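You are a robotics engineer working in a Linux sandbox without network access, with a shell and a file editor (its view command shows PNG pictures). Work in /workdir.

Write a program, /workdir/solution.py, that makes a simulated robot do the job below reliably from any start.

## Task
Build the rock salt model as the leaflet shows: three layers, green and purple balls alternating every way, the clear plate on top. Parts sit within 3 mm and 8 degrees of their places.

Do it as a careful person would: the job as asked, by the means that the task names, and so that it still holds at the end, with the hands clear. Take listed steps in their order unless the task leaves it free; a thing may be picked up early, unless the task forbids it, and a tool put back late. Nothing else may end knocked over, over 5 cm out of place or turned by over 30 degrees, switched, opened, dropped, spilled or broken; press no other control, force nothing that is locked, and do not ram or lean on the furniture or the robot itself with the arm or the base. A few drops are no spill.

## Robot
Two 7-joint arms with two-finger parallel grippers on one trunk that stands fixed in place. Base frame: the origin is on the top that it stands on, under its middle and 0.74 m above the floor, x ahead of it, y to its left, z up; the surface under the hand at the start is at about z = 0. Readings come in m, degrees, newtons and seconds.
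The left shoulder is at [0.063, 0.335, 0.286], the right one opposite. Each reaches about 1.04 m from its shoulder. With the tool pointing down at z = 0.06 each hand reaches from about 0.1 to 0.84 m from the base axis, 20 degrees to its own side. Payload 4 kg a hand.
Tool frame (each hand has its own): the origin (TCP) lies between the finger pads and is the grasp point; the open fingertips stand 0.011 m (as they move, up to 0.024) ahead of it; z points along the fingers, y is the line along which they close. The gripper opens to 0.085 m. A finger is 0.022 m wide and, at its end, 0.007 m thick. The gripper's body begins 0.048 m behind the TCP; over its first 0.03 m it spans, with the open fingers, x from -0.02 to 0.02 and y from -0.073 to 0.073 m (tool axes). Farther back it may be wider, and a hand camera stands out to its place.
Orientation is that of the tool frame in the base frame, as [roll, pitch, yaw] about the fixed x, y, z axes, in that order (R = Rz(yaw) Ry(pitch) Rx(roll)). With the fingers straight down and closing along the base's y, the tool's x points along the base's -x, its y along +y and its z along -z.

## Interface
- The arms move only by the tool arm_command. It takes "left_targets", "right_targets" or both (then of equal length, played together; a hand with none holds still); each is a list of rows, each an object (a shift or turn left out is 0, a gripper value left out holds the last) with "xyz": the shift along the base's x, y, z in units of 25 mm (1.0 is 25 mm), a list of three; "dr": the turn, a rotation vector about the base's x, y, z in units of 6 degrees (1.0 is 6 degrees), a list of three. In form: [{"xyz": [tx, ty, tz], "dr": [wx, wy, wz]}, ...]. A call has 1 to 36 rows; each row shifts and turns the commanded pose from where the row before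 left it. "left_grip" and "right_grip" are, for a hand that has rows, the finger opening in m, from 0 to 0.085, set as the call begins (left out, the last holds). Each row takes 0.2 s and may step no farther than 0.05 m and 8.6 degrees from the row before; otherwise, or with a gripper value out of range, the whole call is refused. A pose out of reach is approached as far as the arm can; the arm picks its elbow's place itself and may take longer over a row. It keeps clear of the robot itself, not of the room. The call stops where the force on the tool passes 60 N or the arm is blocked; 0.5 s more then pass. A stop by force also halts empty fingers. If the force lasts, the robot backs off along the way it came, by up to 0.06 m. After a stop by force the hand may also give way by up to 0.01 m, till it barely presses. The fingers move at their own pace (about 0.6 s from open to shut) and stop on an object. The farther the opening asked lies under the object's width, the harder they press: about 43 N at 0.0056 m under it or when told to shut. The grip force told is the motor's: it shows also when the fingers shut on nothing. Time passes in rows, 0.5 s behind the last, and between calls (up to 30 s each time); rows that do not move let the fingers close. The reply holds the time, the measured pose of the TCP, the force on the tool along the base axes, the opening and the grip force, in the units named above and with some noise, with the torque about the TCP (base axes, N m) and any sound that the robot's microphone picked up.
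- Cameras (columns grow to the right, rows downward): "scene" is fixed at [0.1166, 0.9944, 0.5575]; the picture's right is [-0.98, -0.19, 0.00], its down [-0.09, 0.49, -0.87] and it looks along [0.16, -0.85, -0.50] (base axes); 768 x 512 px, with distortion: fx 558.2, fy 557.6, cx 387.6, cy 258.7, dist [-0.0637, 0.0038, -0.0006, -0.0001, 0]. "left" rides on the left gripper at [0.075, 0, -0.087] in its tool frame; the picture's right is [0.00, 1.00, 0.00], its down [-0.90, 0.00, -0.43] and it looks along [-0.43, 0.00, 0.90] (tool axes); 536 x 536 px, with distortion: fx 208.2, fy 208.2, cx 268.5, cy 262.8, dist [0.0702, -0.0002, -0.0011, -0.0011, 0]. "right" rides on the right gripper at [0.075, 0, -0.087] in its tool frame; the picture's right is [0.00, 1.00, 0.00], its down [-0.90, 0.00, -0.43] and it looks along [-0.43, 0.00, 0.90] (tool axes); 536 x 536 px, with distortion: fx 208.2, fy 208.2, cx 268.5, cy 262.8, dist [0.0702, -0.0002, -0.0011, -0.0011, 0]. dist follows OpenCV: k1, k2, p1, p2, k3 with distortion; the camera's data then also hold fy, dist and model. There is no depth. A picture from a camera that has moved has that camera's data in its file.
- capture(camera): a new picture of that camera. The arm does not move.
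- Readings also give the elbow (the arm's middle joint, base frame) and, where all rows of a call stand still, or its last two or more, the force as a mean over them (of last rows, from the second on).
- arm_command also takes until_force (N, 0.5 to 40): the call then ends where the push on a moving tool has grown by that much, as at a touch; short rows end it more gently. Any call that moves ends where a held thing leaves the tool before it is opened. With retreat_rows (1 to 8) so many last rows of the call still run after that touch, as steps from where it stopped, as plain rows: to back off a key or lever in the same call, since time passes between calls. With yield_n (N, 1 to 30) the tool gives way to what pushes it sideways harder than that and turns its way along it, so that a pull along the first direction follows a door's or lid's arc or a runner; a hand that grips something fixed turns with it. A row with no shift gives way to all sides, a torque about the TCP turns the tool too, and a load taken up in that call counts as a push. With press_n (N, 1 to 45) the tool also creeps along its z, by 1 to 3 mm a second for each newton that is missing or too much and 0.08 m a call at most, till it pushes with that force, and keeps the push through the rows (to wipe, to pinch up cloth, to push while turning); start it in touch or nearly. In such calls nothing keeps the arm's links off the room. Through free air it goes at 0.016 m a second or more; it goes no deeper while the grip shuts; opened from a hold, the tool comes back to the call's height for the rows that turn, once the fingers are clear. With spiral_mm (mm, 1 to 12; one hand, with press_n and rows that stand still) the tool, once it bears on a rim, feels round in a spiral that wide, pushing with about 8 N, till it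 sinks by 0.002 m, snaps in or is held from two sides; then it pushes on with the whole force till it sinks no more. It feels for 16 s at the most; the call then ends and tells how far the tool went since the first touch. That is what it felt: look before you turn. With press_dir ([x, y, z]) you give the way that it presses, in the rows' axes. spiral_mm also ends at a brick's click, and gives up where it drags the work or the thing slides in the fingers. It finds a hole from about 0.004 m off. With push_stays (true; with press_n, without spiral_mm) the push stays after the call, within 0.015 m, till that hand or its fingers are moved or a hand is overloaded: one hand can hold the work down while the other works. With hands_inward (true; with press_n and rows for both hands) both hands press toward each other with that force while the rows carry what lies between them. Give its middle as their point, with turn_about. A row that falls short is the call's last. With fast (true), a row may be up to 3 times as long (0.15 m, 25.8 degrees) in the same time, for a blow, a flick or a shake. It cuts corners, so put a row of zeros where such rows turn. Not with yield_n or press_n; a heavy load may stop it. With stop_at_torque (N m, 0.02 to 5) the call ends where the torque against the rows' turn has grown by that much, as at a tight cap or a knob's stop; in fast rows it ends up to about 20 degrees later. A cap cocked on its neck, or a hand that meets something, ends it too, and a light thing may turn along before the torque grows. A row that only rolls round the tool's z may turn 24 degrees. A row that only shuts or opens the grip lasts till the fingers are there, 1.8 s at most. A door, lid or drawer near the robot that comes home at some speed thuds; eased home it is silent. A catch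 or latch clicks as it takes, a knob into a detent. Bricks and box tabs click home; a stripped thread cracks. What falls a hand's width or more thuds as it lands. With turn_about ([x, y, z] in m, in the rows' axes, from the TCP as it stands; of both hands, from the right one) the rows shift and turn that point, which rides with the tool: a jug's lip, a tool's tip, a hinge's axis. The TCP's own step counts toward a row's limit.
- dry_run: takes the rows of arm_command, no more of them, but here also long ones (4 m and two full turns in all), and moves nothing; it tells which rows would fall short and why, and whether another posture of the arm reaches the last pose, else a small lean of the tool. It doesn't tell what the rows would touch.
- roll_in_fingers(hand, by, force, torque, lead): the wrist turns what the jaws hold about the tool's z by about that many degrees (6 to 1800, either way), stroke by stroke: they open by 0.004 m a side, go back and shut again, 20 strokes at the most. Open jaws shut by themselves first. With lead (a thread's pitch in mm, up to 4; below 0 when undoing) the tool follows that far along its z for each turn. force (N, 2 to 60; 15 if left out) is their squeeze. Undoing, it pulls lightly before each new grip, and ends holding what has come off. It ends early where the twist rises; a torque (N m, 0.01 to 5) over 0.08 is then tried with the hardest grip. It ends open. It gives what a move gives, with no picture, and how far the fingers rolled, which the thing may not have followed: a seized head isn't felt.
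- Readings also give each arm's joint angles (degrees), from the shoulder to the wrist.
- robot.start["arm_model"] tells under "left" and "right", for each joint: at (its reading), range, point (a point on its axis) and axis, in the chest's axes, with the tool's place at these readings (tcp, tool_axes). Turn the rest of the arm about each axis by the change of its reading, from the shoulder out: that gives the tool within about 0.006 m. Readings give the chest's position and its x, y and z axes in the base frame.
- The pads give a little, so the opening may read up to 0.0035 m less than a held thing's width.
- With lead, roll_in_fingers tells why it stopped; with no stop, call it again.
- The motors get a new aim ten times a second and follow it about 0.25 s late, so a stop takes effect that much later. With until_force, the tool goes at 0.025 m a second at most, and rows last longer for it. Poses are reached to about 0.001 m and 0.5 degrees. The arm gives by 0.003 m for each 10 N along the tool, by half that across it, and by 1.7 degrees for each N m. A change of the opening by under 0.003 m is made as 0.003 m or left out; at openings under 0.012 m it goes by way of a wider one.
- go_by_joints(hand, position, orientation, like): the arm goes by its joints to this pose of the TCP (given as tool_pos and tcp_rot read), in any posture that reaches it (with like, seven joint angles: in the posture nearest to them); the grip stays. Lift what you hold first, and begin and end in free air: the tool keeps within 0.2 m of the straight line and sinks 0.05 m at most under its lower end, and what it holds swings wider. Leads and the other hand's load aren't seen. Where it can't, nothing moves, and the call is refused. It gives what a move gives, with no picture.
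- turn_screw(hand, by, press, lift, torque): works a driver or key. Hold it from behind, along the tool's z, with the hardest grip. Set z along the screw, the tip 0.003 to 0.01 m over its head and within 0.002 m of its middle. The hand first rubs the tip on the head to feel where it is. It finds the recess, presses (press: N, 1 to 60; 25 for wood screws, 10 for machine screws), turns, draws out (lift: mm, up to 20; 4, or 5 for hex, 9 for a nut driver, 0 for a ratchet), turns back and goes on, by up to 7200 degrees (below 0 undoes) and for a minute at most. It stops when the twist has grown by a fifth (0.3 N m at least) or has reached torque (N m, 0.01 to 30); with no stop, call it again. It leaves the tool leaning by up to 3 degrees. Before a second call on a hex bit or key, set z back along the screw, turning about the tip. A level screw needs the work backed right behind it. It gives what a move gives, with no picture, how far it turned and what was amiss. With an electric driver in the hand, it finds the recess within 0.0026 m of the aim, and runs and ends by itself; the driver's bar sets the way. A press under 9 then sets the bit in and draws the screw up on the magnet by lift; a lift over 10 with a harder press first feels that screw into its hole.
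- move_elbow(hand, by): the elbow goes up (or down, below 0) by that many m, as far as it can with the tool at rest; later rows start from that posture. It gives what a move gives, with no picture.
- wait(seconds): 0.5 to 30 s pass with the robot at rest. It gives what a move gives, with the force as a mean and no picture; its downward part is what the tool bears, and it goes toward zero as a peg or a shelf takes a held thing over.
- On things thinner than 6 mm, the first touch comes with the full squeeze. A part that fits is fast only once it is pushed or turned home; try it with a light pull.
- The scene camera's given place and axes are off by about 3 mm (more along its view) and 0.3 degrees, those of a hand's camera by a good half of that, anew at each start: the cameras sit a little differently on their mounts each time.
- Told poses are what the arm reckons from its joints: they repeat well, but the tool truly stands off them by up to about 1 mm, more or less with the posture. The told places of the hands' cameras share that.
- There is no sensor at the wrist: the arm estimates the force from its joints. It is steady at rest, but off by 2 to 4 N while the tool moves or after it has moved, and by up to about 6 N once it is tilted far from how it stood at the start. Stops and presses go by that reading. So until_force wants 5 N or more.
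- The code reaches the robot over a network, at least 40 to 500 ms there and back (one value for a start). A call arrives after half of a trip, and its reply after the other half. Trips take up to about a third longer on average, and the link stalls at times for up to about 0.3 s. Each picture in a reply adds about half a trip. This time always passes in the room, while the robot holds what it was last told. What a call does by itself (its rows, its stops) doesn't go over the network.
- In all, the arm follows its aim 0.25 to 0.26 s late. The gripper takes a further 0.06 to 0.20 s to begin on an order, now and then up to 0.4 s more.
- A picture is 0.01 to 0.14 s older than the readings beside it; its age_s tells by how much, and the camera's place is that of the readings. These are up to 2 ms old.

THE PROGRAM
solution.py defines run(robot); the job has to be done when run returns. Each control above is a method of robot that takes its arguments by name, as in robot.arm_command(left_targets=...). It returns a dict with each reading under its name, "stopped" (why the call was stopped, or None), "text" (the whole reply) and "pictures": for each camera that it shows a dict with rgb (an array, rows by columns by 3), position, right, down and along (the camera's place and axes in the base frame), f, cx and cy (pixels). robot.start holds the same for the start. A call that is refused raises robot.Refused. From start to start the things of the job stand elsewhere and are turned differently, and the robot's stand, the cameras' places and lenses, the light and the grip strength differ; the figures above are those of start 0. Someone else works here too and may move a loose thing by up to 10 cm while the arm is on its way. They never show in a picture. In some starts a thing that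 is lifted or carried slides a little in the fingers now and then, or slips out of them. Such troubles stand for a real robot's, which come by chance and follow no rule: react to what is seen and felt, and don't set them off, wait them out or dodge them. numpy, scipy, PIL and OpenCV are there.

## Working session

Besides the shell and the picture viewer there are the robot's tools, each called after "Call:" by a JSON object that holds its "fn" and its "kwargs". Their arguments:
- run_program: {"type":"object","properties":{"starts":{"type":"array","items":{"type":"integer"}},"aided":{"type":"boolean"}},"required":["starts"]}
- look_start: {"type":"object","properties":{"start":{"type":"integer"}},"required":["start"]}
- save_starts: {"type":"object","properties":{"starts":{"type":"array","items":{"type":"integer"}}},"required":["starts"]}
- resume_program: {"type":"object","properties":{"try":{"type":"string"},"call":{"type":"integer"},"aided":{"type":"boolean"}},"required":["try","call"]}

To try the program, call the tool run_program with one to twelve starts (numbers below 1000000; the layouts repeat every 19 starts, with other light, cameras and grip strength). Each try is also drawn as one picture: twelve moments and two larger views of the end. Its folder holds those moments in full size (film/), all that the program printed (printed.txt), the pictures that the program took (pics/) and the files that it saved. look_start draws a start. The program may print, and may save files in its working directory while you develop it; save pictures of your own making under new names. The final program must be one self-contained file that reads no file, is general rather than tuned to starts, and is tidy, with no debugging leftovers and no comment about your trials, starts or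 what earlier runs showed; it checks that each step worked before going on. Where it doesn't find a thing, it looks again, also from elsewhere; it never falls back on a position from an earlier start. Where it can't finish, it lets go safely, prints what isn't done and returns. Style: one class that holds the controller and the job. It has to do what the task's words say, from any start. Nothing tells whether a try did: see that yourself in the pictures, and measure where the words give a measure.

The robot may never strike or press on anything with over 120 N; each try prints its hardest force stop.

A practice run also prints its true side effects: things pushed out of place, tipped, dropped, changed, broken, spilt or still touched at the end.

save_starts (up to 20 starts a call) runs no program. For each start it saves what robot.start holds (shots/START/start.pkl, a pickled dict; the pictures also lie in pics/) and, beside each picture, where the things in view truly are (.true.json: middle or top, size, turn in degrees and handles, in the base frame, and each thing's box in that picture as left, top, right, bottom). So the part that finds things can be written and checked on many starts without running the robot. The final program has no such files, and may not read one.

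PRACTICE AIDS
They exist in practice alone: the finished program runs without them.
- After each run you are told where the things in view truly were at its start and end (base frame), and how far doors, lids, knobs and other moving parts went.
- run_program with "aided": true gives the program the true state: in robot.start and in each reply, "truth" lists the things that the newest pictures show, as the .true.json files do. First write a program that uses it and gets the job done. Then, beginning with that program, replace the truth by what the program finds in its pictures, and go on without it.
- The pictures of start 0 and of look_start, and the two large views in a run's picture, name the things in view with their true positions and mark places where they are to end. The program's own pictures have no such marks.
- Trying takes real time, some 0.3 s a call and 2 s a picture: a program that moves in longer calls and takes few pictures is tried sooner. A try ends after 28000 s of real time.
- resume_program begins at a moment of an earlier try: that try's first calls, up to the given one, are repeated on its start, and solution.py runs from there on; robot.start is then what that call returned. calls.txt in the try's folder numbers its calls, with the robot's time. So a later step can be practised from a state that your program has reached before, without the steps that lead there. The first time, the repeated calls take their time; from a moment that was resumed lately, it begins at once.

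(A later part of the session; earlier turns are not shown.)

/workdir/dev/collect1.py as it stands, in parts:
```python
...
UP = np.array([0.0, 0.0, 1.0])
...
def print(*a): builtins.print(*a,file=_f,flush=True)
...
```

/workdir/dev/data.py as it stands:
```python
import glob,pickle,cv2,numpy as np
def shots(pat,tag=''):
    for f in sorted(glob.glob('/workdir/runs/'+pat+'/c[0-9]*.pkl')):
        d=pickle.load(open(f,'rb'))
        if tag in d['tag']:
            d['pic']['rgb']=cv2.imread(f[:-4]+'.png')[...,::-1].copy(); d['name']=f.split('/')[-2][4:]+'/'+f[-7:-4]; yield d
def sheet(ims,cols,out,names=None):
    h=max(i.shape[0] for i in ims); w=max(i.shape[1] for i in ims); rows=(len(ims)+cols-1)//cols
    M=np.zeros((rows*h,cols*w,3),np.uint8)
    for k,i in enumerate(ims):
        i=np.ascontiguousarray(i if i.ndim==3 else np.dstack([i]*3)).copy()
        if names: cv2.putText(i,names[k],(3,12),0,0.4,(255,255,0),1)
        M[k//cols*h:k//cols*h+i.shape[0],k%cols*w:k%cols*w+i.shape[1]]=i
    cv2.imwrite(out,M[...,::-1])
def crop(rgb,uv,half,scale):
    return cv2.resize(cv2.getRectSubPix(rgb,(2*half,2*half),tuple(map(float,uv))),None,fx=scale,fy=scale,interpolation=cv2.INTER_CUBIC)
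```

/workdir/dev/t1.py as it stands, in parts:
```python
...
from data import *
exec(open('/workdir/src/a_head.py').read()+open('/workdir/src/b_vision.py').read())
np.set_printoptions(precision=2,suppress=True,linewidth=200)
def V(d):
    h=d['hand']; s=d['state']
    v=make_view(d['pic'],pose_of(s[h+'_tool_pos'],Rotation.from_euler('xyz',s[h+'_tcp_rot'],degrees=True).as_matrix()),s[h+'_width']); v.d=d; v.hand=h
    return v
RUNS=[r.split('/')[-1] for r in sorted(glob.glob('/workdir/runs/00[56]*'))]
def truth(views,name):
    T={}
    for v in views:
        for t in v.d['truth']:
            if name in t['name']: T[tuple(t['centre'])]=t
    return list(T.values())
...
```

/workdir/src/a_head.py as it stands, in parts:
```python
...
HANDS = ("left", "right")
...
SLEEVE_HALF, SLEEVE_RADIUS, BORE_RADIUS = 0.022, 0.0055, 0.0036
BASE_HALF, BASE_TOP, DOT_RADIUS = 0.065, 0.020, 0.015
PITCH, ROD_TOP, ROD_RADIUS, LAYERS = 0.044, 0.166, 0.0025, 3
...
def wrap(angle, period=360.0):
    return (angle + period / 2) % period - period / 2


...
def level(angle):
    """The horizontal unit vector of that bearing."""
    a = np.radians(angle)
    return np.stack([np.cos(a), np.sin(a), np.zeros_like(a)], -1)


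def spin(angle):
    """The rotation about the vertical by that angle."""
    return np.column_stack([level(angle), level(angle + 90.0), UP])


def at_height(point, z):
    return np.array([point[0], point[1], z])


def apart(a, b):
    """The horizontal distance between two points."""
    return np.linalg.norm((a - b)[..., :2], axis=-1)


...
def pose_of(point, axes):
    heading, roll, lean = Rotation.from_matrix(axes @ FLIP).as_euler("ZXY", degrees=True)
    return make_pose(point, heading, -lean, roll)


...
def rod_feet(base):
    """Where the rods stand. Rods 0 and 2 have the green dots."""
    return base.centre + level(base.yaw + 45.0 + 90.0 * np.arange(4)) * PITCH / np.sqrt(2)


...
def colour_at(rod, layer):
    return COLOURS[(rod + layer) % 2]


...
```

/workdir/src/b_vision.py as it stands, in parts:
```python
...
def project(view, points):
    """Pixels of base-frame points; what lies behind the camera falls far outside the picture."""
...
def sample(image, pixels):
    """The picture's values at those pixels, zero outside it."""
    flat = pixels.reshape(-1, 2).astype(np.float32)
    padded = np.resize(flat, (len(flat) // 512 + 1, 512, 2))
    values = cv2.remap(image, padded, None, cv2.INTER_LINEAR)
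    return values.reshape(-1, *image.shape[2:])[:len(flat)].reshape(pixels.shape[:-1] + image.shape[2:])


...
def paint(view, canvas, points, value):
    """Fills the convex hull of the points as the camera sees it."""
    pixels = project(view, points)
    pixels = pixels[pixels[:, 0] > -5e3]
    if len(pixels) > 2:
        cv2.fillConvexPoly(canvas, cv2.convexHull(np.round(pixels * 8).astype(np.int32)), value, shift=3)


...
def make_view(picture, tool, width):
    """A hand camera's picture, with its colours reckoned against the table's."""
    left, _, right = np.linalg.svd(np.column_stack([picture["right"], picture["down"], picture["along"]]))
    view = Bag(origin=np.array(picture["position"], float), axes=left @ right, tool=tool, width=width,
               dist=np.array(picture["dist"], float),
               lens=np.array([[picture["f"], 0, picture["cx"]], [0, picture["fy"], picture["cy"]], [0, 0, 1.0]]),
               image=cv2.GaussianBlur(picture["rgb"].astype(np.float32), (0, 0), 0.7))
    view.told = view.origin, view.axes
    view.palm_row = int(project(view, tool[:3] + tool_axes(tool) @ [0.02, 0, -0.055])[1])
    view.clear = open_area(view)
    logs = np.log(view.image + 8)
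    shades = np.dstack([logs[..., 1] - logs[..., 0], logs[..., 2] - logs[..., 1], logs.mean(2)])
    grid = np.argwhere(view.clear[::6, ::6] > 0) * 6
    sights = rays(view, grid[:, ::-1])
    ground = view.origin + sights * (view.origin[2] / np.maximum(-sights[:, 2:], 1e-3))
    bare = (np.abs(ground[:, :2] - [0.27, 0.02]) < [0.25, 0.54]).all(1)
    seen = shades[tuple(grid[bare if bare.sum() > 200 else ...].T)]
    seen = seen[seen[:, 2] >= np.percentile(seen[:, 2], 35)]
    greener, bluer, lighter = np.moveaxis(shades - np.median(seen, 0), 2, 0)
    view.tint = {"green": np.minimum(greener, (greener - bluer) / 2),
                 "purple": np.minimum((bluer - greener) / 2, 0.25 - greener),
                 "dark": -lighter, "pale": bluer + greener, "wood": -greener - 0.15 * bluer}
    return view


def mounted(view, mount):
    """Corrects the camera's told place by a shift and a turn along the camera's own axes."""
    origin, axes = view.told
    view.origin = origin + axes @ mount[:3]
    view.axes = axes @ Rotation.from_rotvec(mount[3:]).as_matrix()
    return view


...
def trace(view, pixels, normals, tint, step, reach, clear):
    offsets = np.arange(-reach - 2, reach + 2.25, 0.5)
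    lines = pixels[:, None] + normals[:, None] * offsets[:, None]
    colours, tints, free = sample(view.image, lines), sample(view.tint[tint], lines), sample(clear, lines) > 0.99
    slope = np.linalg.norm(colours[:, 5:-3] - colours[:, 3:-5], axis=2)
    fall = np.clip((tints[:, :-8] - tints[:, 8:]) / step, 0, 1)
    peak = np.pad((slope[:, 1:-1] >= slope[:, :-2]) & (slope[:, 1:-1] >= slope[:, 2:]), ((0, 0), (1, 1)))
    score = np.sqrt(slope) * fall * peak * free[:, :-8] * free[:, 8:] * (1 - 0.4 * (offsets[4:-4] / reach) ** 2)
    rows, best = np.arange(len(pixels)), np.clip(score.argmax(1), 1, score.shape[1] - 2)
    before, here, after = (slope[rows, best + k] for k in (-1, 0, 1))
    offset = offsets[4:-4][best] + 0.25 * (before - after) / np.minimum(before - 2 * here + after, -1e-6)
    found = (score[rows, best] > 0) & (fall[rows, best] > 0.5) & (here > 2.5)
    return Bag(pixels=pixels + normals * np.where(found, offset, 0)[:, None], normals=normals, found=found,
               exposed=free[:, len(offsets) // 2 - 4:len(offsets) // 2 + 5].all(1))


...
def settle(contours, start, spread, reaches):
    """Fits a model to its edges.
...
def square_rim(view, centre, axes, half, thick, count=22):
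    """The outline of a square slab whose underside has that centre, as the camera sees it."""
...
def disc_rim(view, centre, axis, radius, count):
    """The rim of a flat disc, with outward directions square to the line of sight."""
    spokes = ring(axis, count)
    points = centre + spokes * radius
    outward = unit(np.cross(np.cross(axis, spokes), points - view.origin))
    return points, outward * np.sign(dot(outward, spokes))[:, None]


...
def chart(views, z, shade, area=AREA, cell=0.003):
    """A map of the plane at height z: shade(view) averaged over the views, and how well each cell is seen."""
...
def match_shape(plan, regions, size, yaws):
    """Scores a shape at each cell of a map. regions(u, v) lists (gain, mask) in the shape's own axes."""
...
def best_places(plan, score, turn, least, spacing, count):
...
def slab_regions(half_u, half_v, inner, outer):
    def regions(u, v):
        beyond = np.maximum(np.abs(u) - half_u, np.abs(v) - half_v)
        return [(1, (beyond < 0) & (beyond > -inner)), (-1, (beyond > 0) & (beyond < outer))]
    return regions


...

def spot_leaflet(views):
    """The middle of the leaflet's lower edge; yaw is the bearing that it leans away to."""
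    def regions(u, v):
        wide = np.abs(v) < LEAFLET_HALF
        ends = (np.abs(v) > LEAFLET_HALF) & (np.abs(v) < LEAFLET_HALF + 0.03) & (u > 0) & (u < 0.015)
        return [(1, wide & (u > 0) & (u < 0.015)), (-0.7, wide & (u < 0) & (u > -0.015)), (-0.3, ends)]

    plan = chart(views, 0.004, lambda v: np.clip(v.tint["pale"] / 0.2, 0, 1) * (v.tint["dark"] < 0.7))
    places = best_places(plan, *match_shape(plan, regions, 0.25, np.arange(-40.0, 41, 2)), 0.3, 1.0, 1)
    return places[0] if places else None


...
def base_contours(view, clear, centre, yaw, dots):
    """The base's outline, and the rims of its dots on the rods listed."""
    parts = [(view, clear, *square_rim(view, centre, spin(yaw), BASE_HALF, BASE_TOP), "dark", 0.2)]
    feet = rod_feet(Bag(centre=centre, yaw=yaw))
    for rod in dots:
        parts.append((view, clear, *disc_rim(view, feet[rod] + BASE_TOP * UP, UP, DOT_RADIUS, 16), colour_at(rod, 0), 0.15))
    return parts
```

View /workdir/dev/a.png

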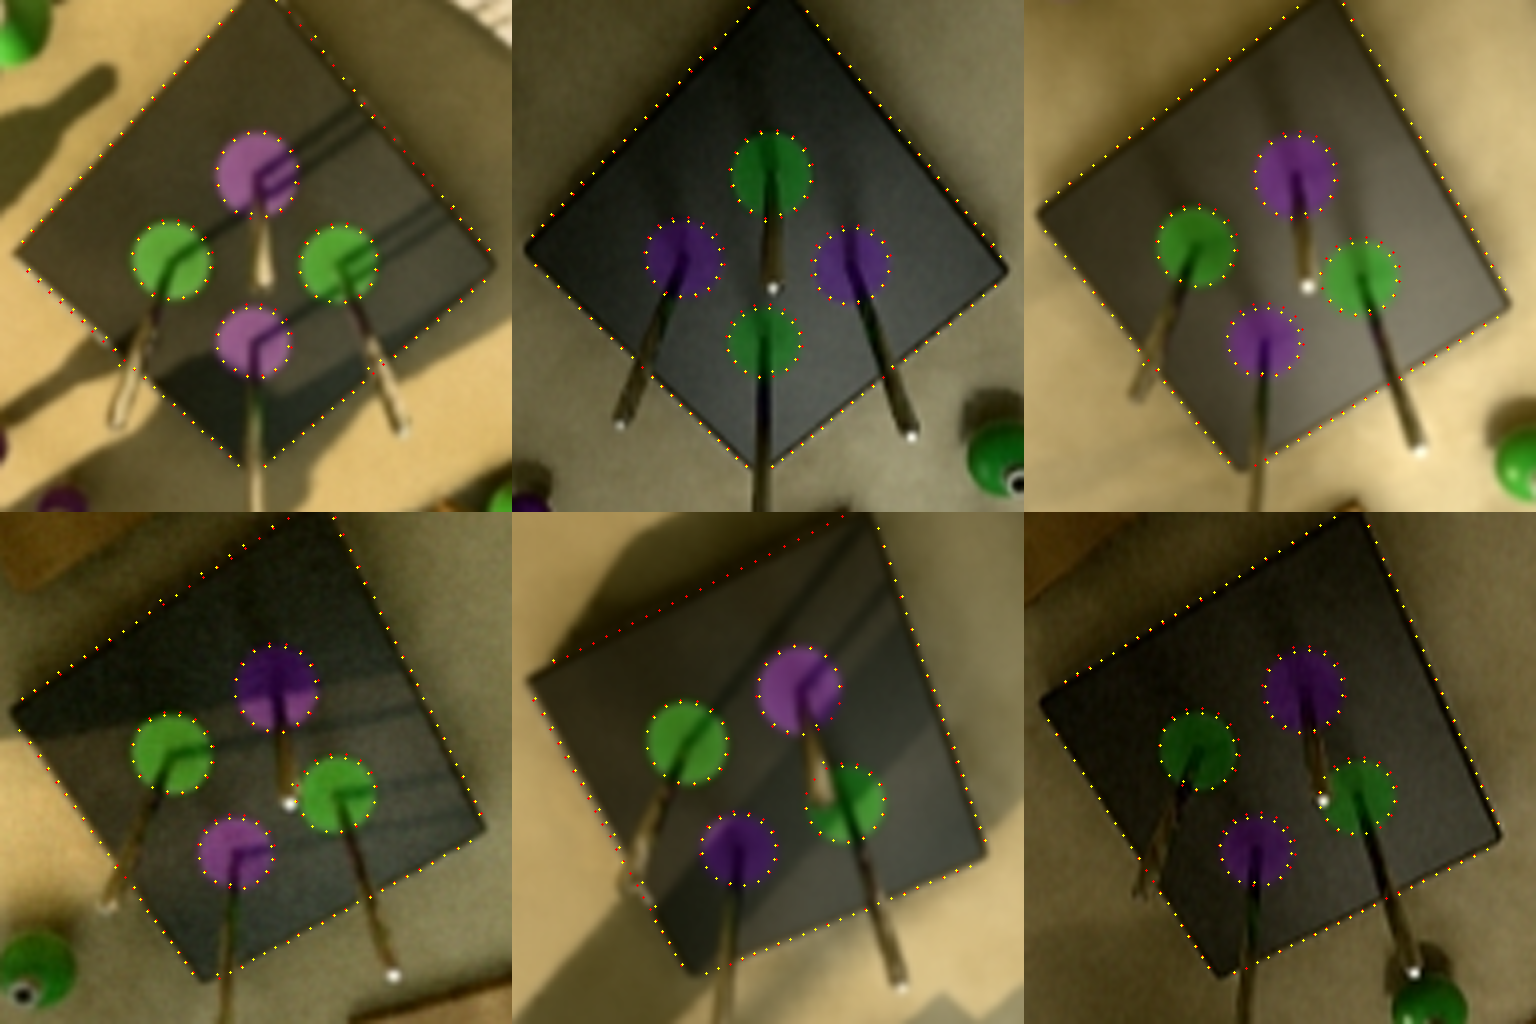

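```bash
cd /workdir; cat > dev/t2.py <<'E'
exec(open('/workdir/dev/t1.py').read().split("if __name__")[0])
R=[]
for r in RUNS:
  if r.endswith('t5'): continue
  allv=[V(d) for d in shots(r,'')]
  for h in HANDS:
    vs=[v for v in allv if v.hand==h and v.d['tag'] in('calib','survey')]
    T=truth(vs,'lattice')[-1]; c=np.array(T['centre']); c[2]=0
    def contours(x):
        global BASE_HALF,PITCH,DOT_RADIUS
        BASE_HALF,PITCH,DOT_RADIUS=x[9:12]
        return [p for v in vs for p in base_contours(mounted(v,x[3:9]),v.clear,at_height(x,0),x[2],range(4))]
    f=settle(contours,np.r_[c[:2],T['yaw'],np.zeros(6),.065,.044,.015],[.01,.01,5,.004,.004,.006,.006,.006,.006,.002,.001,.001],(5,3,2))
    R.append(np.r_[1000*(f.x[:2]-c[:2]),f.x[3:6]*1000,np.degrees(f.x[6:9]),f.x[9:]*1000,f.share])
    print(r[4:],h[0],R[-1])
print(f.sigma*1000)
print(np.mean(R,0)); print(np.std(R,0))
E
python dev/t2.py
```

```text
start1 l [ 0.19  0.15  1.1   2.16  3.55  0.   -0.04 -0.08 63.99 43.98 14.18  0.81]
start1 r [-0.93  1.17  0.29 -1.11  0.43  0.03 -0.19  0.16 63.91 43.9  14.22  0.86]
start0 l [ 0.24  0.15  1.67 -0.76 -2.39 -0.16 -0.04 -0.15 64.18 43.98 14.15  0.88]
start0 r [ 0.98 -0.09  0.45 -0.2   1.37  0.28  0.16  0.06 64.15 43.96 13.95  0.95]
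start10 l [-0.43  0.61 -0.09  0.68  1.79  0.02  0.3  -0.28 64.35 43.93 13.96  0.94]
start10 r [-1.24  0.64 -0.44  1.47 -1.36 -0.04 -0.    0.01 64.2  44.02 14.21  0.89]
start11 l [ 0.28 -0.86 -0.3  -0.08  0.92 -0.18  0.42 -0.07 63.95 43.86 14.28  0.88]
start11 r [-0.95 -0.41  0.71 -0.65  2.59 -0.18  0.08 -0.25 64.23 44.15 14.22  0.89]
start12 l [ 0.11  0.53  0.82  0.4   0.64 -0.13  0.04  0.03 64.21 44.01 14.02  0.83]
start12 r [ 1.58  1.19  1.16  1.42  5.33  0.11  0.08 -0.25 63.76 43.71 14.13  0.8 ]
start13 l [-0.32  0.55 -2.21 -0.31 -2.76  0.05  0.1   0.07 64.42 44.   14.24  0.92]
start13 r [ 0.23  0.58 -1.31  2.48 -2.67 -0.16  0.22 -0.05 64.4  44.   14.01  0.9 ]
start15 l [ 0.65 -0.31 -1.12  0.47  3.11 -0.01  0.01  0.06 64.22 43.97 14.04  0.92]
start15 r [-0.26  1.06  1.81 -1.68 -0.19 -0.04 -0.16 -0.07 63.73 43.96 14.45  0.8 ]
start16 l [ 0.24  1.64  0.41  0.89 -0.88  0.07 -0.12 -0.06 63.93 44.06 14.03  0.9 ]
start16 r [ 1.79  0.2  -0.32 -0.96 -2.93  0.12  0.04 -0.13 63.83 43.89 14.15  0.91]
start18 l [-1.79  0.78  0.92  1.83 -3.5   0.19  0.13 -0.13 64.47 44.06 14.07  0.89]
start18 r [ 0.14  1.53  1.3  -0.26 -1.55  0.07  0.02  0.06 64.38 43.97 13.98  0.95]
start2 l [ 1.27 -0.54 -0.48 -0.26 -2.15 -0.12 -0.3   0.22 64.21 44.12 14.2   0.88]
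start2 r [-0.03 -0.01 -0.3   1.   -0.04 -0.14 -0.24  0.22 63.97 44.04 14.15  0.88]
start3 l [-1.21  0.3   2.79  1.02 -1.84 -0.09  0.29 -0.17 64.24 43.96 14.18  0.93]
start3 r [-0.28  1.19  0.87  0.78 -2.14  0.13  0.06 -0.05 63.81 43.94 14.32  0.9 ]
start9 l [ 0.44  0.38 -0.89  0.99 -0.28 -0.21  0.07  0.06 64.07 44.02 14.18  0.85]
start9 r [ 1.86 -0.67 -0.5   1.33 -0.22  0.13 -0.01  0.2  63.89 44.04 14.3   0.82]
[ 0.09  0.09 99.78  0.26  0.23  0.21  0.53  0.58  0.5   0.09  0.13  0.07]
[ 0.11  0.41  0.26  0.44 -0.22 -0.01  0.04 -0.02 64.1  43.98 14.15  0.88]
[0.93 0.67 1.1  1.06 2.25 0.13 0.17 0.14 0.22 0.09 0.12 0.04]
```

```bash
cd /workdir; sed -i 's/BASE_HALF, BASE_TOP, DOT_RADIUS = 0.065, 0.020, 0.015/BASE_HALF, BASE_TOP, DOT_RADIUS = 0.065, 0.020, 0.014/' src/a_head.py
python - <<'E'
s=open('/workdir/src/b_vision.py').read()
s=s.replace("""               image=cv2.GaussianBlur(picture["rgb"].astype(np.float32), (0, 0), 0.7))
""","""               image=cv2.GaussianBlur(picture["rgb"].astype(np.float32), (0, 0), 0.7))
    view.light = cv2.GaussianBlur((picture["rgb"].astype(np.float32) / 255) ** GAM, (0, 0), 0.7)
""")
s=s.replace("sample(view.image, lines), sample(view.tint","sample(view.light, lines), sample(view.tint")
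s=s.replace("""    slope = np.linalg.norm(colours[:, 5:-3] - colours[:, 3:-5], axis=2)
""","""    slope = np.linalg.norm(colours[:, 5:-3] - colours[:, 3:-5], axis=2)
    slope = slope * 255/GAM/ (colours.mean((1,2))[:,None]+1e-3)**(1-1/GAM)
""")
open('/workdir/dev/b_try.py','w').write(s)
E
for g in 2.2 1.6; do (echo "GAM=$g"; sed "s#^exec(.*#exec(open('/workdir/dev/t1.py').read().split('if __name__')[0].replace('src/b_vision','dev/b_try'))#" dev/t2.py) > dev/t3_$g.py; python dev/t3_$g.py | tail -2; done; rm dev/t3_*
```

```text
[ 0.09  0.41  0.23  0.47 -0.28 -0.01  0.04 -0.01 64.45 44.   13.75  0.89]
[0.92 0.67 1.13 1.08 2.17 0.13 0.17 0.13 0.18 0.08 0.07 0.04]
[ 0.09  0.4   0.24  0.44 -0.24 -0.01  0.04 -0.02 64.28 43.99 13.94  0.89]
[0.93 0.67 1.11 1.06 2.19 0.13 0.17 0.14 0.18 0.09 0.07 0.04]
```

```bash
cd /workdir; rm dev/b_try.py; sed -i 's/BASE_HALF, BASE_TOP, DOT_RADIUS = 0.065, 0.020, 0.014/BASE_HALF, BASE_TOP, DOT_RADIUS = 0.0642, 0.020, 0.0141/' src/a_head.py
cat > dev/t2.py <<'E'
exec(open('/workdir/dev/t1.py').read().split("if __name__")[0])
ims=[];names=[];L=[];S=[];P=[]
for r in RUNS:
  for d in shots(r,'hover'):
    v=V(d); n=d['tag'][6:]; T=[t for t in d['truth'] if t['name']==n]
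    if not T: continue
    t=min(T,key=lambda t:apart(np.array(t['centre']),v.tool[:3]))
    im=crop(d['pic']['rgb'],project(v,np.array(t['centre'])),40 if 'ball' in n else 60,3 if 'ball' in n else 2)
    (P if 'plate' in n else L if t['tilt']>10 else S).append((im,d['name']+' %d'%t['tilt']))
    if t['tilt']>10: print(t)
A=L+S[:18-len(L)]+P[:6]
print(len(L),len(S),len(P))
sheet([a for a,b in A],6,'/workdir/dev/a.png',[b for a,b in A])
E
python dev/t2.py
```

```text
{'name': 'purple sodium ball', 'centre': [0.326, -0.421, 0.011], 'size': [0.022, 0.022, 0.044], 'yaw': 7.0, 'tilt': 90, 'foot_top_z': [-0.005, 0.026]}
{'name': 'green chloride ball', 'centre': [0.389, -0.15, 0.016], 'size': [0.032, 0.032, 0.044], 'yaw': 87.0, 'tilt': 90, 'foot_top_z': [-0.005, 0.036]}
{'name': 'green chloride ball', 'centre': [0.333, -0.047, 0.015], 'size': [0.032, 0.032, 0.044], 'yaw': 1.0, 'tilt': 90, 'foot_top_z': [-0.004, 0.035]}
3 26 7
```

View /workdir/dev/a.png

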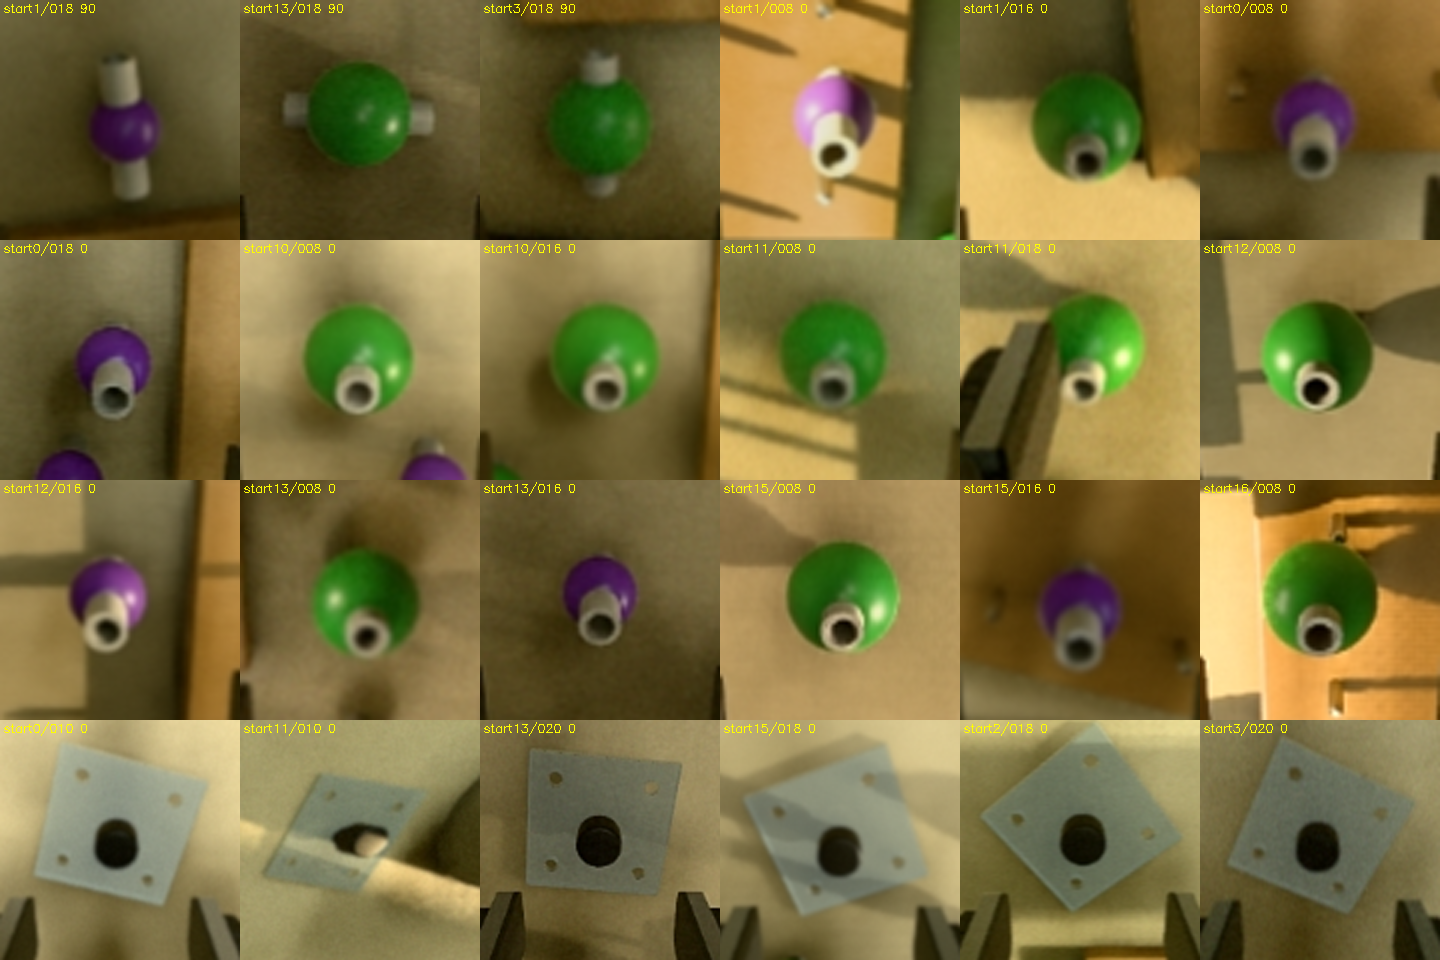

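```bash
cd /workdir; cat > dev/t2.py <<'E'
exec(open('/workdir/dev/t1.py').read().split("if __name__")[0])
ims=[]
for r in ['006_start18','006_start16','006_start11']:
    vs=[V(d) for d in shots(r,'survey')]
    rgb=np.dstack([chart(vs,0.004,lambda v:v.image[...,k]).value for k in range(3)]).astype(np.uint8)
    p=chart(vs, 0.004, lambda v: np.clip(v.tint["pale"] / 0.3, -1, 1)).value
    ims+=[rgb[::-1,::-1],((p+1)*127).astype(np.uint8)[::-1,::-1]]
    print(spot_leaflet(vs),truth(vs,'leaflet'))
sheet([cv2.resize(i,None,fx=1.5,fy=1.5) for i in ims],2,'/workdir/dev/a.png')
E
python dev/t2.py
```

```text
namespace(centre=array([ 0.69, -0.16,  0.  ]), yaw=-24.0, score=np.float64(0.4426339566707611)) [{'name': 'leaflet', 'centre': [0.576, -0.138, 0.133], 'size': [0.42, 0.193, 0.265], 'yaw': -93.0, 'tilt': 0, 'foot_top_z': [0.0, 0.265]}]
namespace(centre=array([ 0.49, -0.16,  0.  ]), yaw=-2.0, score=np.float64(0.517014741897583)) [{'name': 'leaflet', 'centre': [0.589, -0.168, 0.133], 'size': [0.42, 0.193, 0.265], 'yaw': -91.0, 'tilt': 0, 'foot_top_z': [0.0, 0.265]}]
namespace(centre=array([0.56, 0.17, 0.  ]), yaw=4.0, score=np.float64(0.6769508123397827)) []
```

View /workdir/dev/a.png

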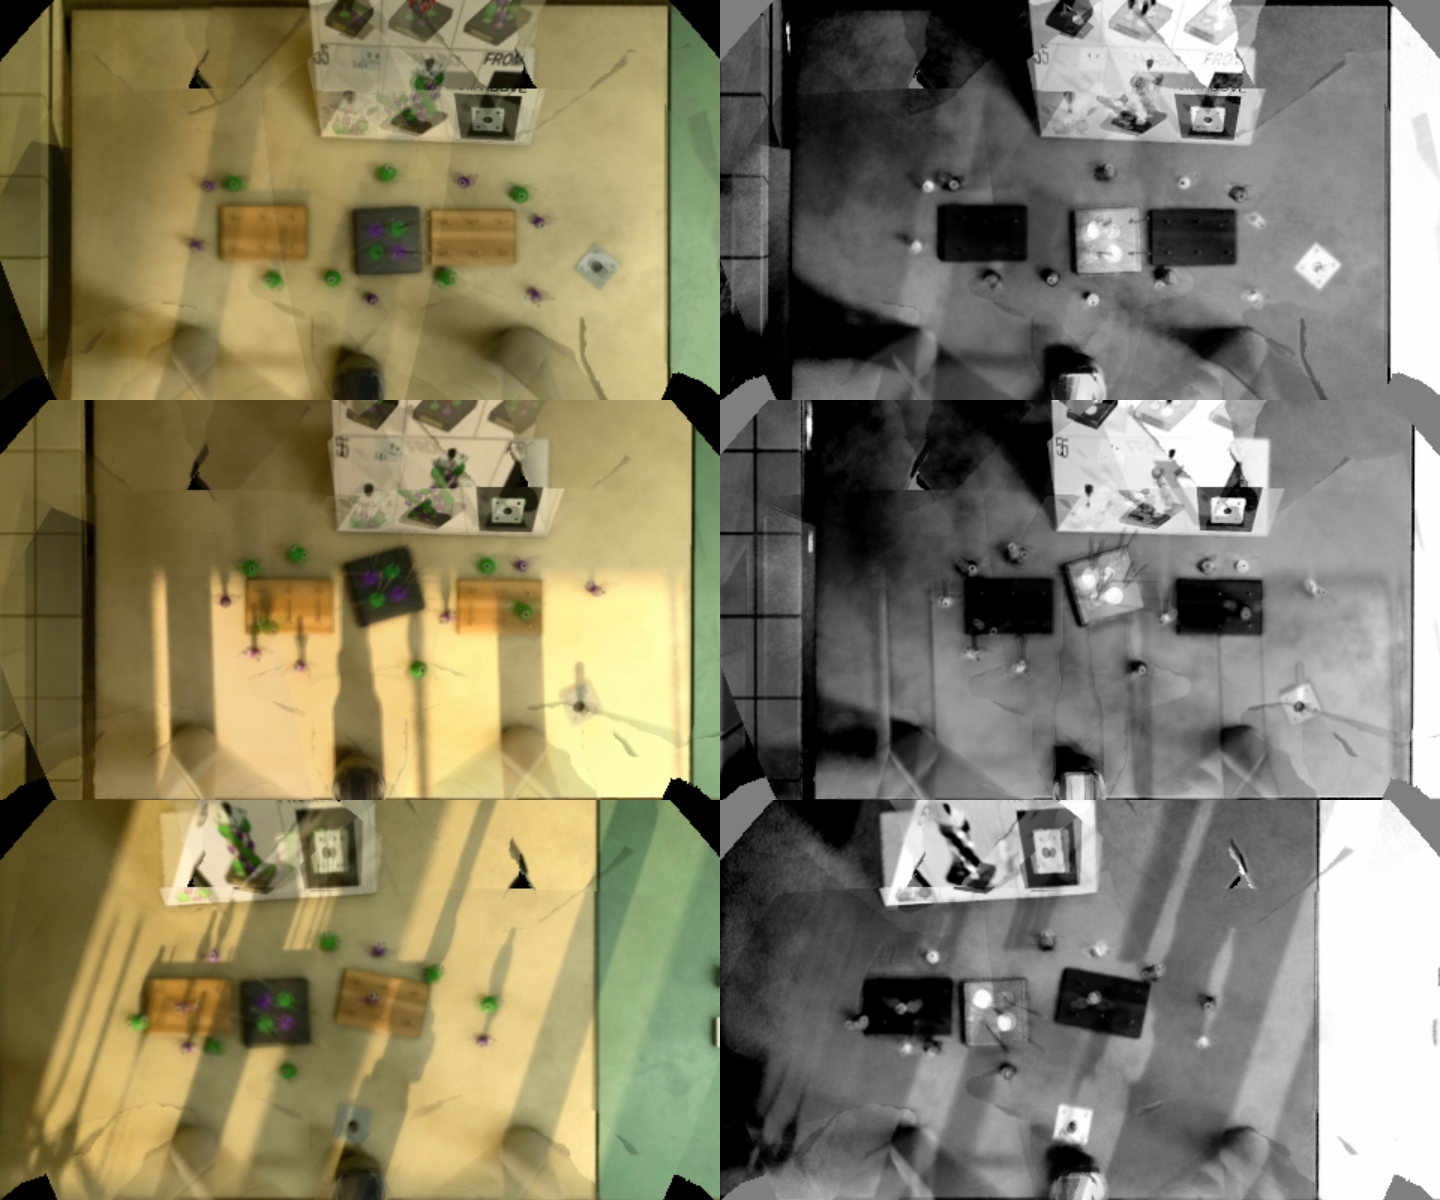

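```bash
cd /workdir; python - <<'E'
s=open('/workdir/src/b_vision.py').read()
a=s.index('def spot_leaflet'); 
s=s[:a]+'''def spot_regions(inner, outer, gain):
    def regions(u, v):
        return [(1, np.hypot(u, v) < inner), (-gain, np.abs(np.hypot(u, v) - outer) < 0.004)]
    return regions


def spot_leaflet(views):
    """The middle of the leaflet's lower edge; yaw is the bearing that it leans away to."""
    def edge(u, v):
        beyond = np.abs(v) - LEAFLET_HALF
        return [(1, (np.abs(u) < 0.003) & (beyond < 0)), (-0.4, (np.abs(u) < 0.003) & (beyond > 0) & (beyond < 0.03))]

    plan = chart(views, 0.003, lambda view: np.clip(view.tint["pale"], -0.05, 0.3))
    paper, _ = match_shape(plan, lambda u, v: [(1, (np.abs(u - 0.07) < 0.06) & (np.abs(v) < 0.15))], 0.16, [0.0])
    plan.value = np.clip((np.roll(plan.value, -1, 0) - np.roll(plan.value, 1, 0)) / 0.06, -1, 1)
    score, turn = match_shape(plan, edge, 0.25, np.arange(-40.0, 41, 1))
    return best_places(plan, score * np.clip(paper / 0.13, 0, 1), turn, 0.4, 1.0, 1)


def spot_boards(views, area):
    plan = chart(views, BOARD_TOP, lambda view: np.clip((view.tint["wood"] - 0.04) / 0.1, 0, 1), area)
    score, turn = match_shape(plan, slab_regions(*BOARD_HALF, 0.02, 0.012), 0.12, np.arange(0.0, 180, 3))
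    return best_places(plan, score, turn, 0.45, 0.1, 2)


def spot_bases(views, area):
    plan = chart(views, BASE_TOP, lambda view: np.clip(view.tint["dark"], -0.5, 1.6) - 3 * np.clip(view.tint["wood"], 0, 0.3), area)
    score, turn = match_shape(plan, slab_regions(BASE_HALF, BASE_HALF, 0.015, 0.015), 0.12, np.arange(0.0, 90, 4))
    return best_places(plan, score, turn, 0.15, 0.04, 4)


def spot_plates(views, area):
    plan = chart(views, 0.7 * KNOB_TOP, lambda view: np.clip(view.tint["dark"], -1.0, 1.5), area, 0.002)
    knob, _ = match_shape(plan, spot_regions(0.007, 0.024, 1), 0.035, [0.0])
    plan = chart(views, PLATE_THICK, lambda view: np.clip(view.tint["pale"], -0.05, 0.4) / 0.2, area, 0.002)
    score, turn = match_shape(plan, slab_regions(PLATE_HALF, PLATE_HALF, 0.014, 0.012), 0.07, np.arange(0.0, 90, 6))
    return best_places(plan, np.minimum(score, 1) * np.clip(knob / 0.5, 0, 1), turn, 0.25, 0.04, 3)


def spot_balls(views, colour, area):
    radius = RADIUS[colour]
    plan = chart(views, SLEEVE_HALF, lambda view: np.clip((view.tint[colour] - 0.18) / 0.2, 0, 1), area, 0.002)
    score, turn = match_shape(plan, spot_regions(radius, 1.3 * radius + 0.008, 1.4), 0.04, [0.0])
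    return best_places(plan, score, turn, 0.2, 1.7 * radius, 9)
'''
open('/workdir/src/b_vision.py','w').write(s)
E
cat > src/c_fits.py <<'E'


# ---------------------------------------------------------------- the things, measured closely

def leaflet_corners(leaflet):
    ends = [leaflet.centre + level(leaflet.yaw + 90.0) * side * (LEAFLET_HALF + 0.008) for side in (-1, 1)]
    profile = [(-0.006, 0.0), (LEAFLET_DEPTH - 0.006, LEAFLET_TOP), (LEAFLET_DEPTH, 0.0)]
    return np.array([end + level(leaflet.yaw) * u + UP * z for end in ends for u, z in profile])


def base_contours(view, clear, centre, yaw, dots):
    """The base's outline, and the rims of its dots on the rods listed."""
    parts = [(view, clear, *square_rim(view, centre, spin(yaw), BASE_HALF, BASE_TOP), "dark", 0.2)]
    feet = rod_feet(Bag(centre=centre, yaw=yaw))
    for rod in dots:
        parts.append((view, clear, *disc_rim(view, feet[rod] + BASE_TOP * UP, UP, DOT_RADIUS, 16), colour_at(rod, 0), 0.15))
    return parts
E
cat > dev/t1.py <<'E'
import sys,time,glob; sys.path.insert(0,'/workdir/dev')
from data import *
exec(''.join(open(f).read() for f in sorted(glob.glob('/workdir/src/[a-e]_*.py'))))
np.set_printoptions(precision=2,suppress=True,linewidth=200)
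def V(d):
    h=d['hand']; s=d['state']
    v=make_view(d['pic'],pose_of(s[h+'_tool_pos'],Rotation.from_euler('xyz',s[h+'_tcp_rot'],degrees=True).as_matrix()),s[h+'_width']); v.d=d; v.hand=h
    return v
RUNS=[r.split('/')[-1] for r in sorted(glob.glob('/workdir/runs/00[56]*'))]
def truth(views,name):
    T={}
    for v in views:
        for t in v.d['truth']:
            if name in t['name']: T[tuple(t['centre'])]=t
    return list(T.values())
E
cat > dev/t2.py <<'E'
exec(open('/workdir/dev/t1.py').read())
for r in RUNS:
    vs=[V(d) for d in shots(r,'survey')]; L=r[4:]; av=[Bag(d=d) for d in shots(r,'')]
    def err(p,name,per,off=0):
        T=truth(av,name)
        if not T: return '(none %.2f)'%p.score
        t=min(T,key=lambda t:apart(p.centre,np.array(t['centre']))); c=np.array(t['centre'])
        if name=='leaflet': c=c-level(t['yaw']+90.)*LEAFLET_DEPTH/2; off=90
        if not per: return '%.2f/%.0f'%(p.score,1000*apart(p.centre,c))
        return '(%.2f %.0fmm %.0f)'%(p.score,1000*apart(p.centre,c),wrap(p.yaw-t['yaw']-off,per))
    t0=time.time()
    ps=spot_leaflet(vs); L+=' leaf '+' '.join(err(p,'leaflet',360) for p in ps)
    for v in vs: paint(v,v.clear,leaflet_corners(ps[0]),0)
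    L+=' boards '+' '.join(err(p,'peg board',180) for p in spot_boards(vs,AREA))
    bs=spot_bases(vs,AREA)
    L+=' base '+' '.join(err(p,'lattice',90) for p in bs[:3])
    L+=' plate '+' '.join(err(p,'plate',90) for p in spot_plates(vs,AREA))
    for v in vs:
        for f in rod_feet(bs[0]): paint(v,v.clear,disc_rim(v,f+BASE_TOP*UP,UP,0.02,12)[0],0)
    for c in COLOURS: L+='\n   '+c+' '+' '.join(err(p,c,0) for p in spot_balls(vs,c,AREA))
    print(L,'%.1fs'%(time.time()-t0))
E
python dev/t2.py
```

```text
start1 leaf (1.00 3mm 0) boards (0.65 3mm 1) (0.63 3mm -1) base (0.57 2mm 0) (0.37 451mm 8) (0.37 199mm 10) plate (0.71 1mm -7) (0.31 823mm 35) (0.30 427mm 35)
   green 0.86/3 0.85/4 0.83/4 0.53/4 0.53/3 0.52/0 0.21/130
   purple 0.75/2 0.53/2 0.49/3 0.47/1 0.46/1 0.42/2 0.23/102 4.8s
start0 leaf (0.93 2mm 0) boards (0.77 3mm 0) (0.72 3mm 0) base (1.10 223mm -10) (0.67 268mm -10) (0.61 4mm -2) plate (1.00 1mm 3) (1.00 444mm 15) (0.63 172mm 15)
   green 0.86/110 0.83/3 0.83/0 0.83/1 0.81/150 0.80/2 0.80/1 0.76/2 0.39/131
   purple 0.96/93 0.96/148 0.60/1 0.58/1 0.54/2 0.54/1 0.53/1 0.42/1 4.7s
start10 leaf (0.83 4mm 1) boards (0.68 1mm 0) (0.65 4mm 0) base (0.66 0mm 1) (0.44 317mm 5) (0.40 378mm 13) plate (1.00 5mm 10) (0.55 181mm 10)
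   green 0.81/1 0.79/1 0.79/0 0.75/1 0.75/1 0.71/0
   purple 0.62/1 0.58/2 0.58/1 0.57/2 0.56/0 0.49/1 4.6s
start11 leaf (0.92 3mm 0) boards (0.65 2mm -1) (0.61 5mm 0) base (1.04 317mm 2) (0.53 2mm -2) (0.48 357mm 2) plate (1.00 3mm -2) (1.00 535mm 10) (0.60 139mm -2)
   green 0.92/107 0.89/139 0.80/1 0.79/0 0.77/1 0.72/1 0.71/3 0.66/1 0.38/462
   purple 0.93/173 0.93/135 0.65/1 0.58/1 0.57/1 0.52/3 0.48/1 0.42/1 4.8s
start12 leaf (0.97 4mm 1) boards (0.71 6mm 0) (0.71 4mm -3) base (0.79 2mm -2) (0.45 435mm 24) (0.41 788mm -22) plate (1.00 3mm 1) (0.32 380mm 43) (0.30 395mm -17)
   green 0.83/1 0.80/0 0.77/1 0.74/1 0.70/4 0.64/1 0.28/202
   purple 0.62/2 0.60/2 0.56/1 0.54/2 0.53/4 0.52/3 0.25/225 4.8s
start13 leaf (1.00 747mm 3) boards (0.62 6mm 0) (0.61 5mm 0) base (0.71 405mm 4) (0.66 1mm 0) (0.55 378mm 6) plate (1.00 2mm 6) (0.68 245mm -12) (0.60 207mm 6)
   green 0.88/145 0.87/99 0.81/3 0.81/4 0.80/2 0.78/3 0.74/2 0.71/2 0.47/209
   purple 0.94/90 0.92/148 0.60/2 0.59/4 0.58/1 0.58/1 0.54/3 0.53/1 0.40/164 4.9s
start15 leaf (1.40 713mm -7) boards (0.82 0mm -1) (0.65 4mm 0) base (0.66 2mm -2) (0.47 327mm -2) (0.44 385mm -8) plate (1.00 3mm 3) (0.67 465mm -21) (0.53 653mm 39)
   green 0.84/1 0.83/1 0.80/2 0.77/3 0.75/2 0.72/2 0.49/384 0.45/348 0.42/237
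   purple 0.70/314 0.65/299 0.63/1 0.62/2 0.62/1 0.62/2 0.49/445 0.49/3 0.48/1 4.8s
start16 leaf (0.95 2mm -1) boards (0.65 2mm 0) (0.58 2mm 0) base (0.71 3mm -1) (0.45 207mm -39) (0.40 367mm -17) plate (0.52 461mm -30) (0.39 263mm -24) (0.38 675mm -24)
   green 0.86/1 0.84/1 0.80/0 0.71/1 0.67/143 0.67/4 0.62/2 0.58/167 0.28/336
   purple 0.66/2 0.59/1 0.59/2 0.51/427 0.49/200 0.48/1 0.48/1 0.47/4 0.40/223 4.7s
start18 leaf (0.91 1mm 1) boards (0.67 5mm 0) (0.61 3mm 0) base (0.56 2mm -2) (0.45 279mm 10) (0.45 328mm 6) plate (0.98 1mm -1) (0.79 515mm 41) (0.48 680mm -25)
   green 0.83/3 0.80/4 0.80/3 0.78/2 0.74/1 0.72/1
   purple 0.68/2 0.65/2 0.59/1 0.57/1 0.54/1 0.53/4 4.7s
start2 leaf (0.98 4mm 0) boards (0.74 2mm 0) (0.50 6mm 0) base (0.77 1mm 1) (0.47 816mm 29) (0.42 424mm -11) plate (1.00 3mm -2) (0.46 539mm -38) (0.40 337mm -38)
   green 0.78/1 0.74/1 0.73/1 0.72/1 0.71/1 0.70/2
   purple 0.55/3 0.52/3 0.51/4 0.49/3 0.49/2 0.49/1 4.6s
start3 leaf (0.95 5mm 0) boards (0.72 4mm -1) (0.55 7mm 0) base (0.70 3mm 1) (0.47 709mm -35) (0.43 346mm 7) plate (1.00 1mm 2) (0.33 469mm 26)
   green 0.88/1 0.78/1 0.77/1 0.73/3 0.73/2 0.72/4 0.28/103
   purple 0.62/2 0.61/2 0.61/2 0.54/2 0.53/2 0.50/5 0.31/202 0.25/174 4.6s
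start5 leaf (0.78 847mm -7) boards (0.76 0mm 0) (0.70 533mm 0) base (0.79 242mm 6) (0.54 496mm -2) (0.48 340mm 1) plate (1.00 5mm -1) (0.62 444mm 17) (0.55 225mm 17)
   green 0.84/1 0.84/1 0.84/2 0.83/2 0.77/1 0.76/431 0.75/4 0.74/97 0.64/409
   purple 0.90/152 0.77/428 0.71/0 0.67/1 0.63/1 0.63/2 0.62/2 0.61/110 0.59/401 4.7s
start9 leaf (0.98 3mm 0) boards (0.75 2mm 0) (0.56 8mm 0) base (0.77 1mm 2) (0.60 760mm 42) (0.45 723mm -44) plate (1.00 3mm -1) (0.49 559mm 41) (0.32 702mm 5)
   green 0.83/0 0.77/1 0.77/2 0.73/2 0.71/2 0.68/1
   purple 0.65/1 0.60/1 0.58/1 0.57/3 0.52/1 0.45/1 4.8s
```

```bash
cd /workdir; python - <<'E'
s=open('/workdir/src/b_vision.py').read()
s=s.replace("""    plan.value = np.clip((np.roll(plan.value, -1, 0) - np.roll(plan.value, 1, 0)) / 0.06, -1, 1)
""","""    plan.value = np.clip(np.gradient(plan.value, axis=0) / 0.03, -1, 1) * cv2.erode(plan.seen, np.ones((5, 5)))
""")
open('/workdir/src/b_vision.py','w').write(s)
s=open('/workdir/src/c_fits.py').read()
a=s.index('def leaflet_corners'); b=s.index('def base_contours')
s=s[:a]+'''def leaflet_face(leaflet):
    """Points all over the leaflet's face."""
    slope = np.linspace([-0.006, 0.0, 0.0], [LEAFLET_DEPTH - 0.006, 0.0, LEAFLET_TOP], 24)
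    width = np.linspace(-1, 1, 36)[:, None, None] * [0.0, LEAFLET_HALF + 0.008, 0.0]
    return leaflet.centre + (slope + width).reshape(-1, 3) @ spin(leaflet.yaw).T


'''+s[b:]
open('/workdir/src/c_fits.py','w').write(s)
E
sed -i 's/leaflet_corners/leaflet_face/' dev/t2.py; python dev/t2.py
```

```text
start1 leaf (1.00 3mm 0) boards (0.65 3mm 1) (0.63 3mm -1) base (0.57 2mm 0) (0.37 451mm 8) (0.36 389mm 10) plate (0.71 1mm -7) (0.31 823mm 35) (0.30 427mm 35)
   green 0.86/3 0.85/4 0.83/4 0.53/4 0.53/3 0.52/0 0.21/130
   purple 0.75/2 0.53/2 0.49/3 0.47/1 0.46/1 0.42/2 0.23/102 4.7s
start0 leaf (0.93 2mm 0) boards (0.77 3mm 0) (0.72 3mm 0) base (0.61 4mm -2) (0.48 394mm 2) (0.44 445mm -2) plate (1.00 1mm 3) (0.63 172mm 15) (0.43 755mm 15)
   green 0.83/3 0.83/0 0.83/1 0.80/2 0.80/1 0.76/2 0.21/139
   purple 0.60/1 0.58/1 0.54/2 0.54/1 0.53/1 0.42/1 0.23/105 4.6s
start10 leaf (0.83 4mm 1) boards (0.68 1mm 0) (0.65 4mm 0) base (0.66 0mm 1) (0.44 317mm 5) (0.40 378mm 13) plate (1.00 5mm 10) (0.55 181mm 10) (0.44 482mm 10)
   green 0.81/1 0.79/1 0.79/0 0.75/1 0.75/1 0.71/0
   purple 0.62/1 0.58/2 0.58/1 0.57/2 0.56/0 0.49/1 4.6s
start11 leaf (0.92 3mm 0) boards (0.65 2mm -1) (0.61 5mm 0) base (0.53 2mm -2) (0.39 300mm 30) (0.36 394mm -4) plate (1.00 3mm -2) (0.60 139mm -2) (0.51 547mm 10)
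   green 0.80/1 0.79/0 0.77/1 0.72/1 0.71/3 0.66/1 0.38/462
   purple 0.65/1 0.58/1 0.57/1 0.52/3 0.48/1 0.42/1 4.7s
start12 leaf (0.95 4mm 1) boards (0.71 6mm 0) (0.71 4mm -3) base (0.79 2mm -2) (0.45 435mm 24) (0.41 788mm -22) plate (1.00 3mm 1) (0.32 380mm 43) (0.32 500mm 43)
   green 0.83/1 0.80/0 0.77/1 0.74/1 0.70/4 0.64/1 0.28/202
   purple 0.62/2 0.60/2 0.56/1 0.54/2 0.53/4 0.52/3 0.25/225 4.8s
start13 leaf (0.96 5mm 0) boards (0.62 6mm 0) (0.61 5mm 0) base (0.66 1mm 0) (0.44 327mm 14) (0.44 267mm 10) plate (1.00 2mm 6) (0.55 567mm 6)
   green 0.81/3 0.81/4 0.80/2 0.78/3 0.74/2 0.71/2
   purple 0.60/2 0.59/4 0.58/1 0.58/1 0.54/3 0.53/1 4.9s
start15 leaf (0.96 2mm 0) boards (0.82 0mm -1) (0.65 4mm 0) base (0.66 2mm -2) (0.45 327mm -2) (0.41 385mm -8) plate (1.00 3mm 3) (0.53 463mm -21) (0.44 655mm 33)
   green 0.84/1 0.83/1 0.80/2 0.77/3 0.75/2 0.72/2
   purple 0.63/1 0.62/2 0.62/1 0.62/2 0.49/3 0.48/1 5.0s
start16 leaf (0.95 2mm -1) boards (0.65 2mm 0) (0.58 2mm 0) base (0.71 3mm -1) (0.40 367mm -17) (0.39 47mm -5) plate (0.39 263mm -24) (0.34 5mm 0) (0.34 412mm -24)
   green 0.86/1 0.84/1 0.80/0 0.71/1 0.67/4 0.62/2 0.22/164
   purple 0.66/2 0.59/1 0.59/2 0.48/1 0.48/1 0.47/4 5.2s
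start18 leaf (0.91 1mm 1) boards (0.67 5mm 0) (0.61 3mm 0) base (0.56 2mm -2) (0.45 279mm 10) (0.45 328mm 6) plate (0.98 1mm -1) (0.84 434mm 41) (0.79 515mm 41)
   green 0.83/3 0.80/4 0.80/3 0.78/2 0.74/1 0.72/1
   purple 0.68/2 0.65/2 0.59/1 0.57/1 0.54/1 0.53/4 5.0s
start2 leaf (0.98 4mm 0) boards (0.74 2mm 0) (0.50 6mm 0) base (0.77 1mm 1) (0.47 816mm 29) (0.42 424mm -11) plate (1.00 3mm -2) (0.46 539mm -38) (0.40 337mm -38)
   green 0.78/1 0.74/1 0.73/1 0.72/1 0.71/1 0.70/2
   purple 0.55/3 0.52/3 0.51/4 0.49/3 0.49/2 0.49/1 4.9s
start3 leaf (0.95 5mm 0) boards (0.72 4mm -1) (0.55 7mm 0) base (0.70 3mm 1) (0.47 709mm -35) (0.43 346mm 7) plate (1.00 1mm 2) (0.43 434mm 26) (0.33 469mm 26)
   green 0.88/1 0.78/1 0.77/1 0.73/3 0.73/2 0.72/4 0.28/103
   purple 0.62/2 0.61/2 0.61/2 0.54/2 0.53/2 0.50/5 0.31/202 0.25/174 5.1s
start5 leaf (0.76 4mm 0) boards (0.76 0mm 0) (0.66 4mm 0) base (0.48 340mm 1) (0.48 4mm -3) (0.43 398mm 5) plate (1.00 5mm -1) (0.55 225mm 17) (0.48 436mm 17)
   green 0.84/1 0.84/1 0.84/2 0.83/2 0.77/1 0.75/4 0.74/97 0.46/147 0.42/475
   purple 0.90/152 0.71/0 0.67/1 0.63/1 0.63/2 0.62/2 0.61/110 0.59/1 0.35/100 4.8s
start9 leaf (0.98 3mm 0) boards (0.75 2mm 0) (0.56 8mm 0) base (0.77 1mm 2) (0.60 323mm -28) (0.60 760mm 42) plate (1.00 3mm -1) (0.49 559mm 41) (0.32 702mm 5)
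   green 0.83/0 0.77/1 0.77/2 0.73/2 0.71/2 0.68/1
   purple 0.65/1 0.60/1 0.58/1 0.57/3 0.52/1 0.45/1 4.5s
```

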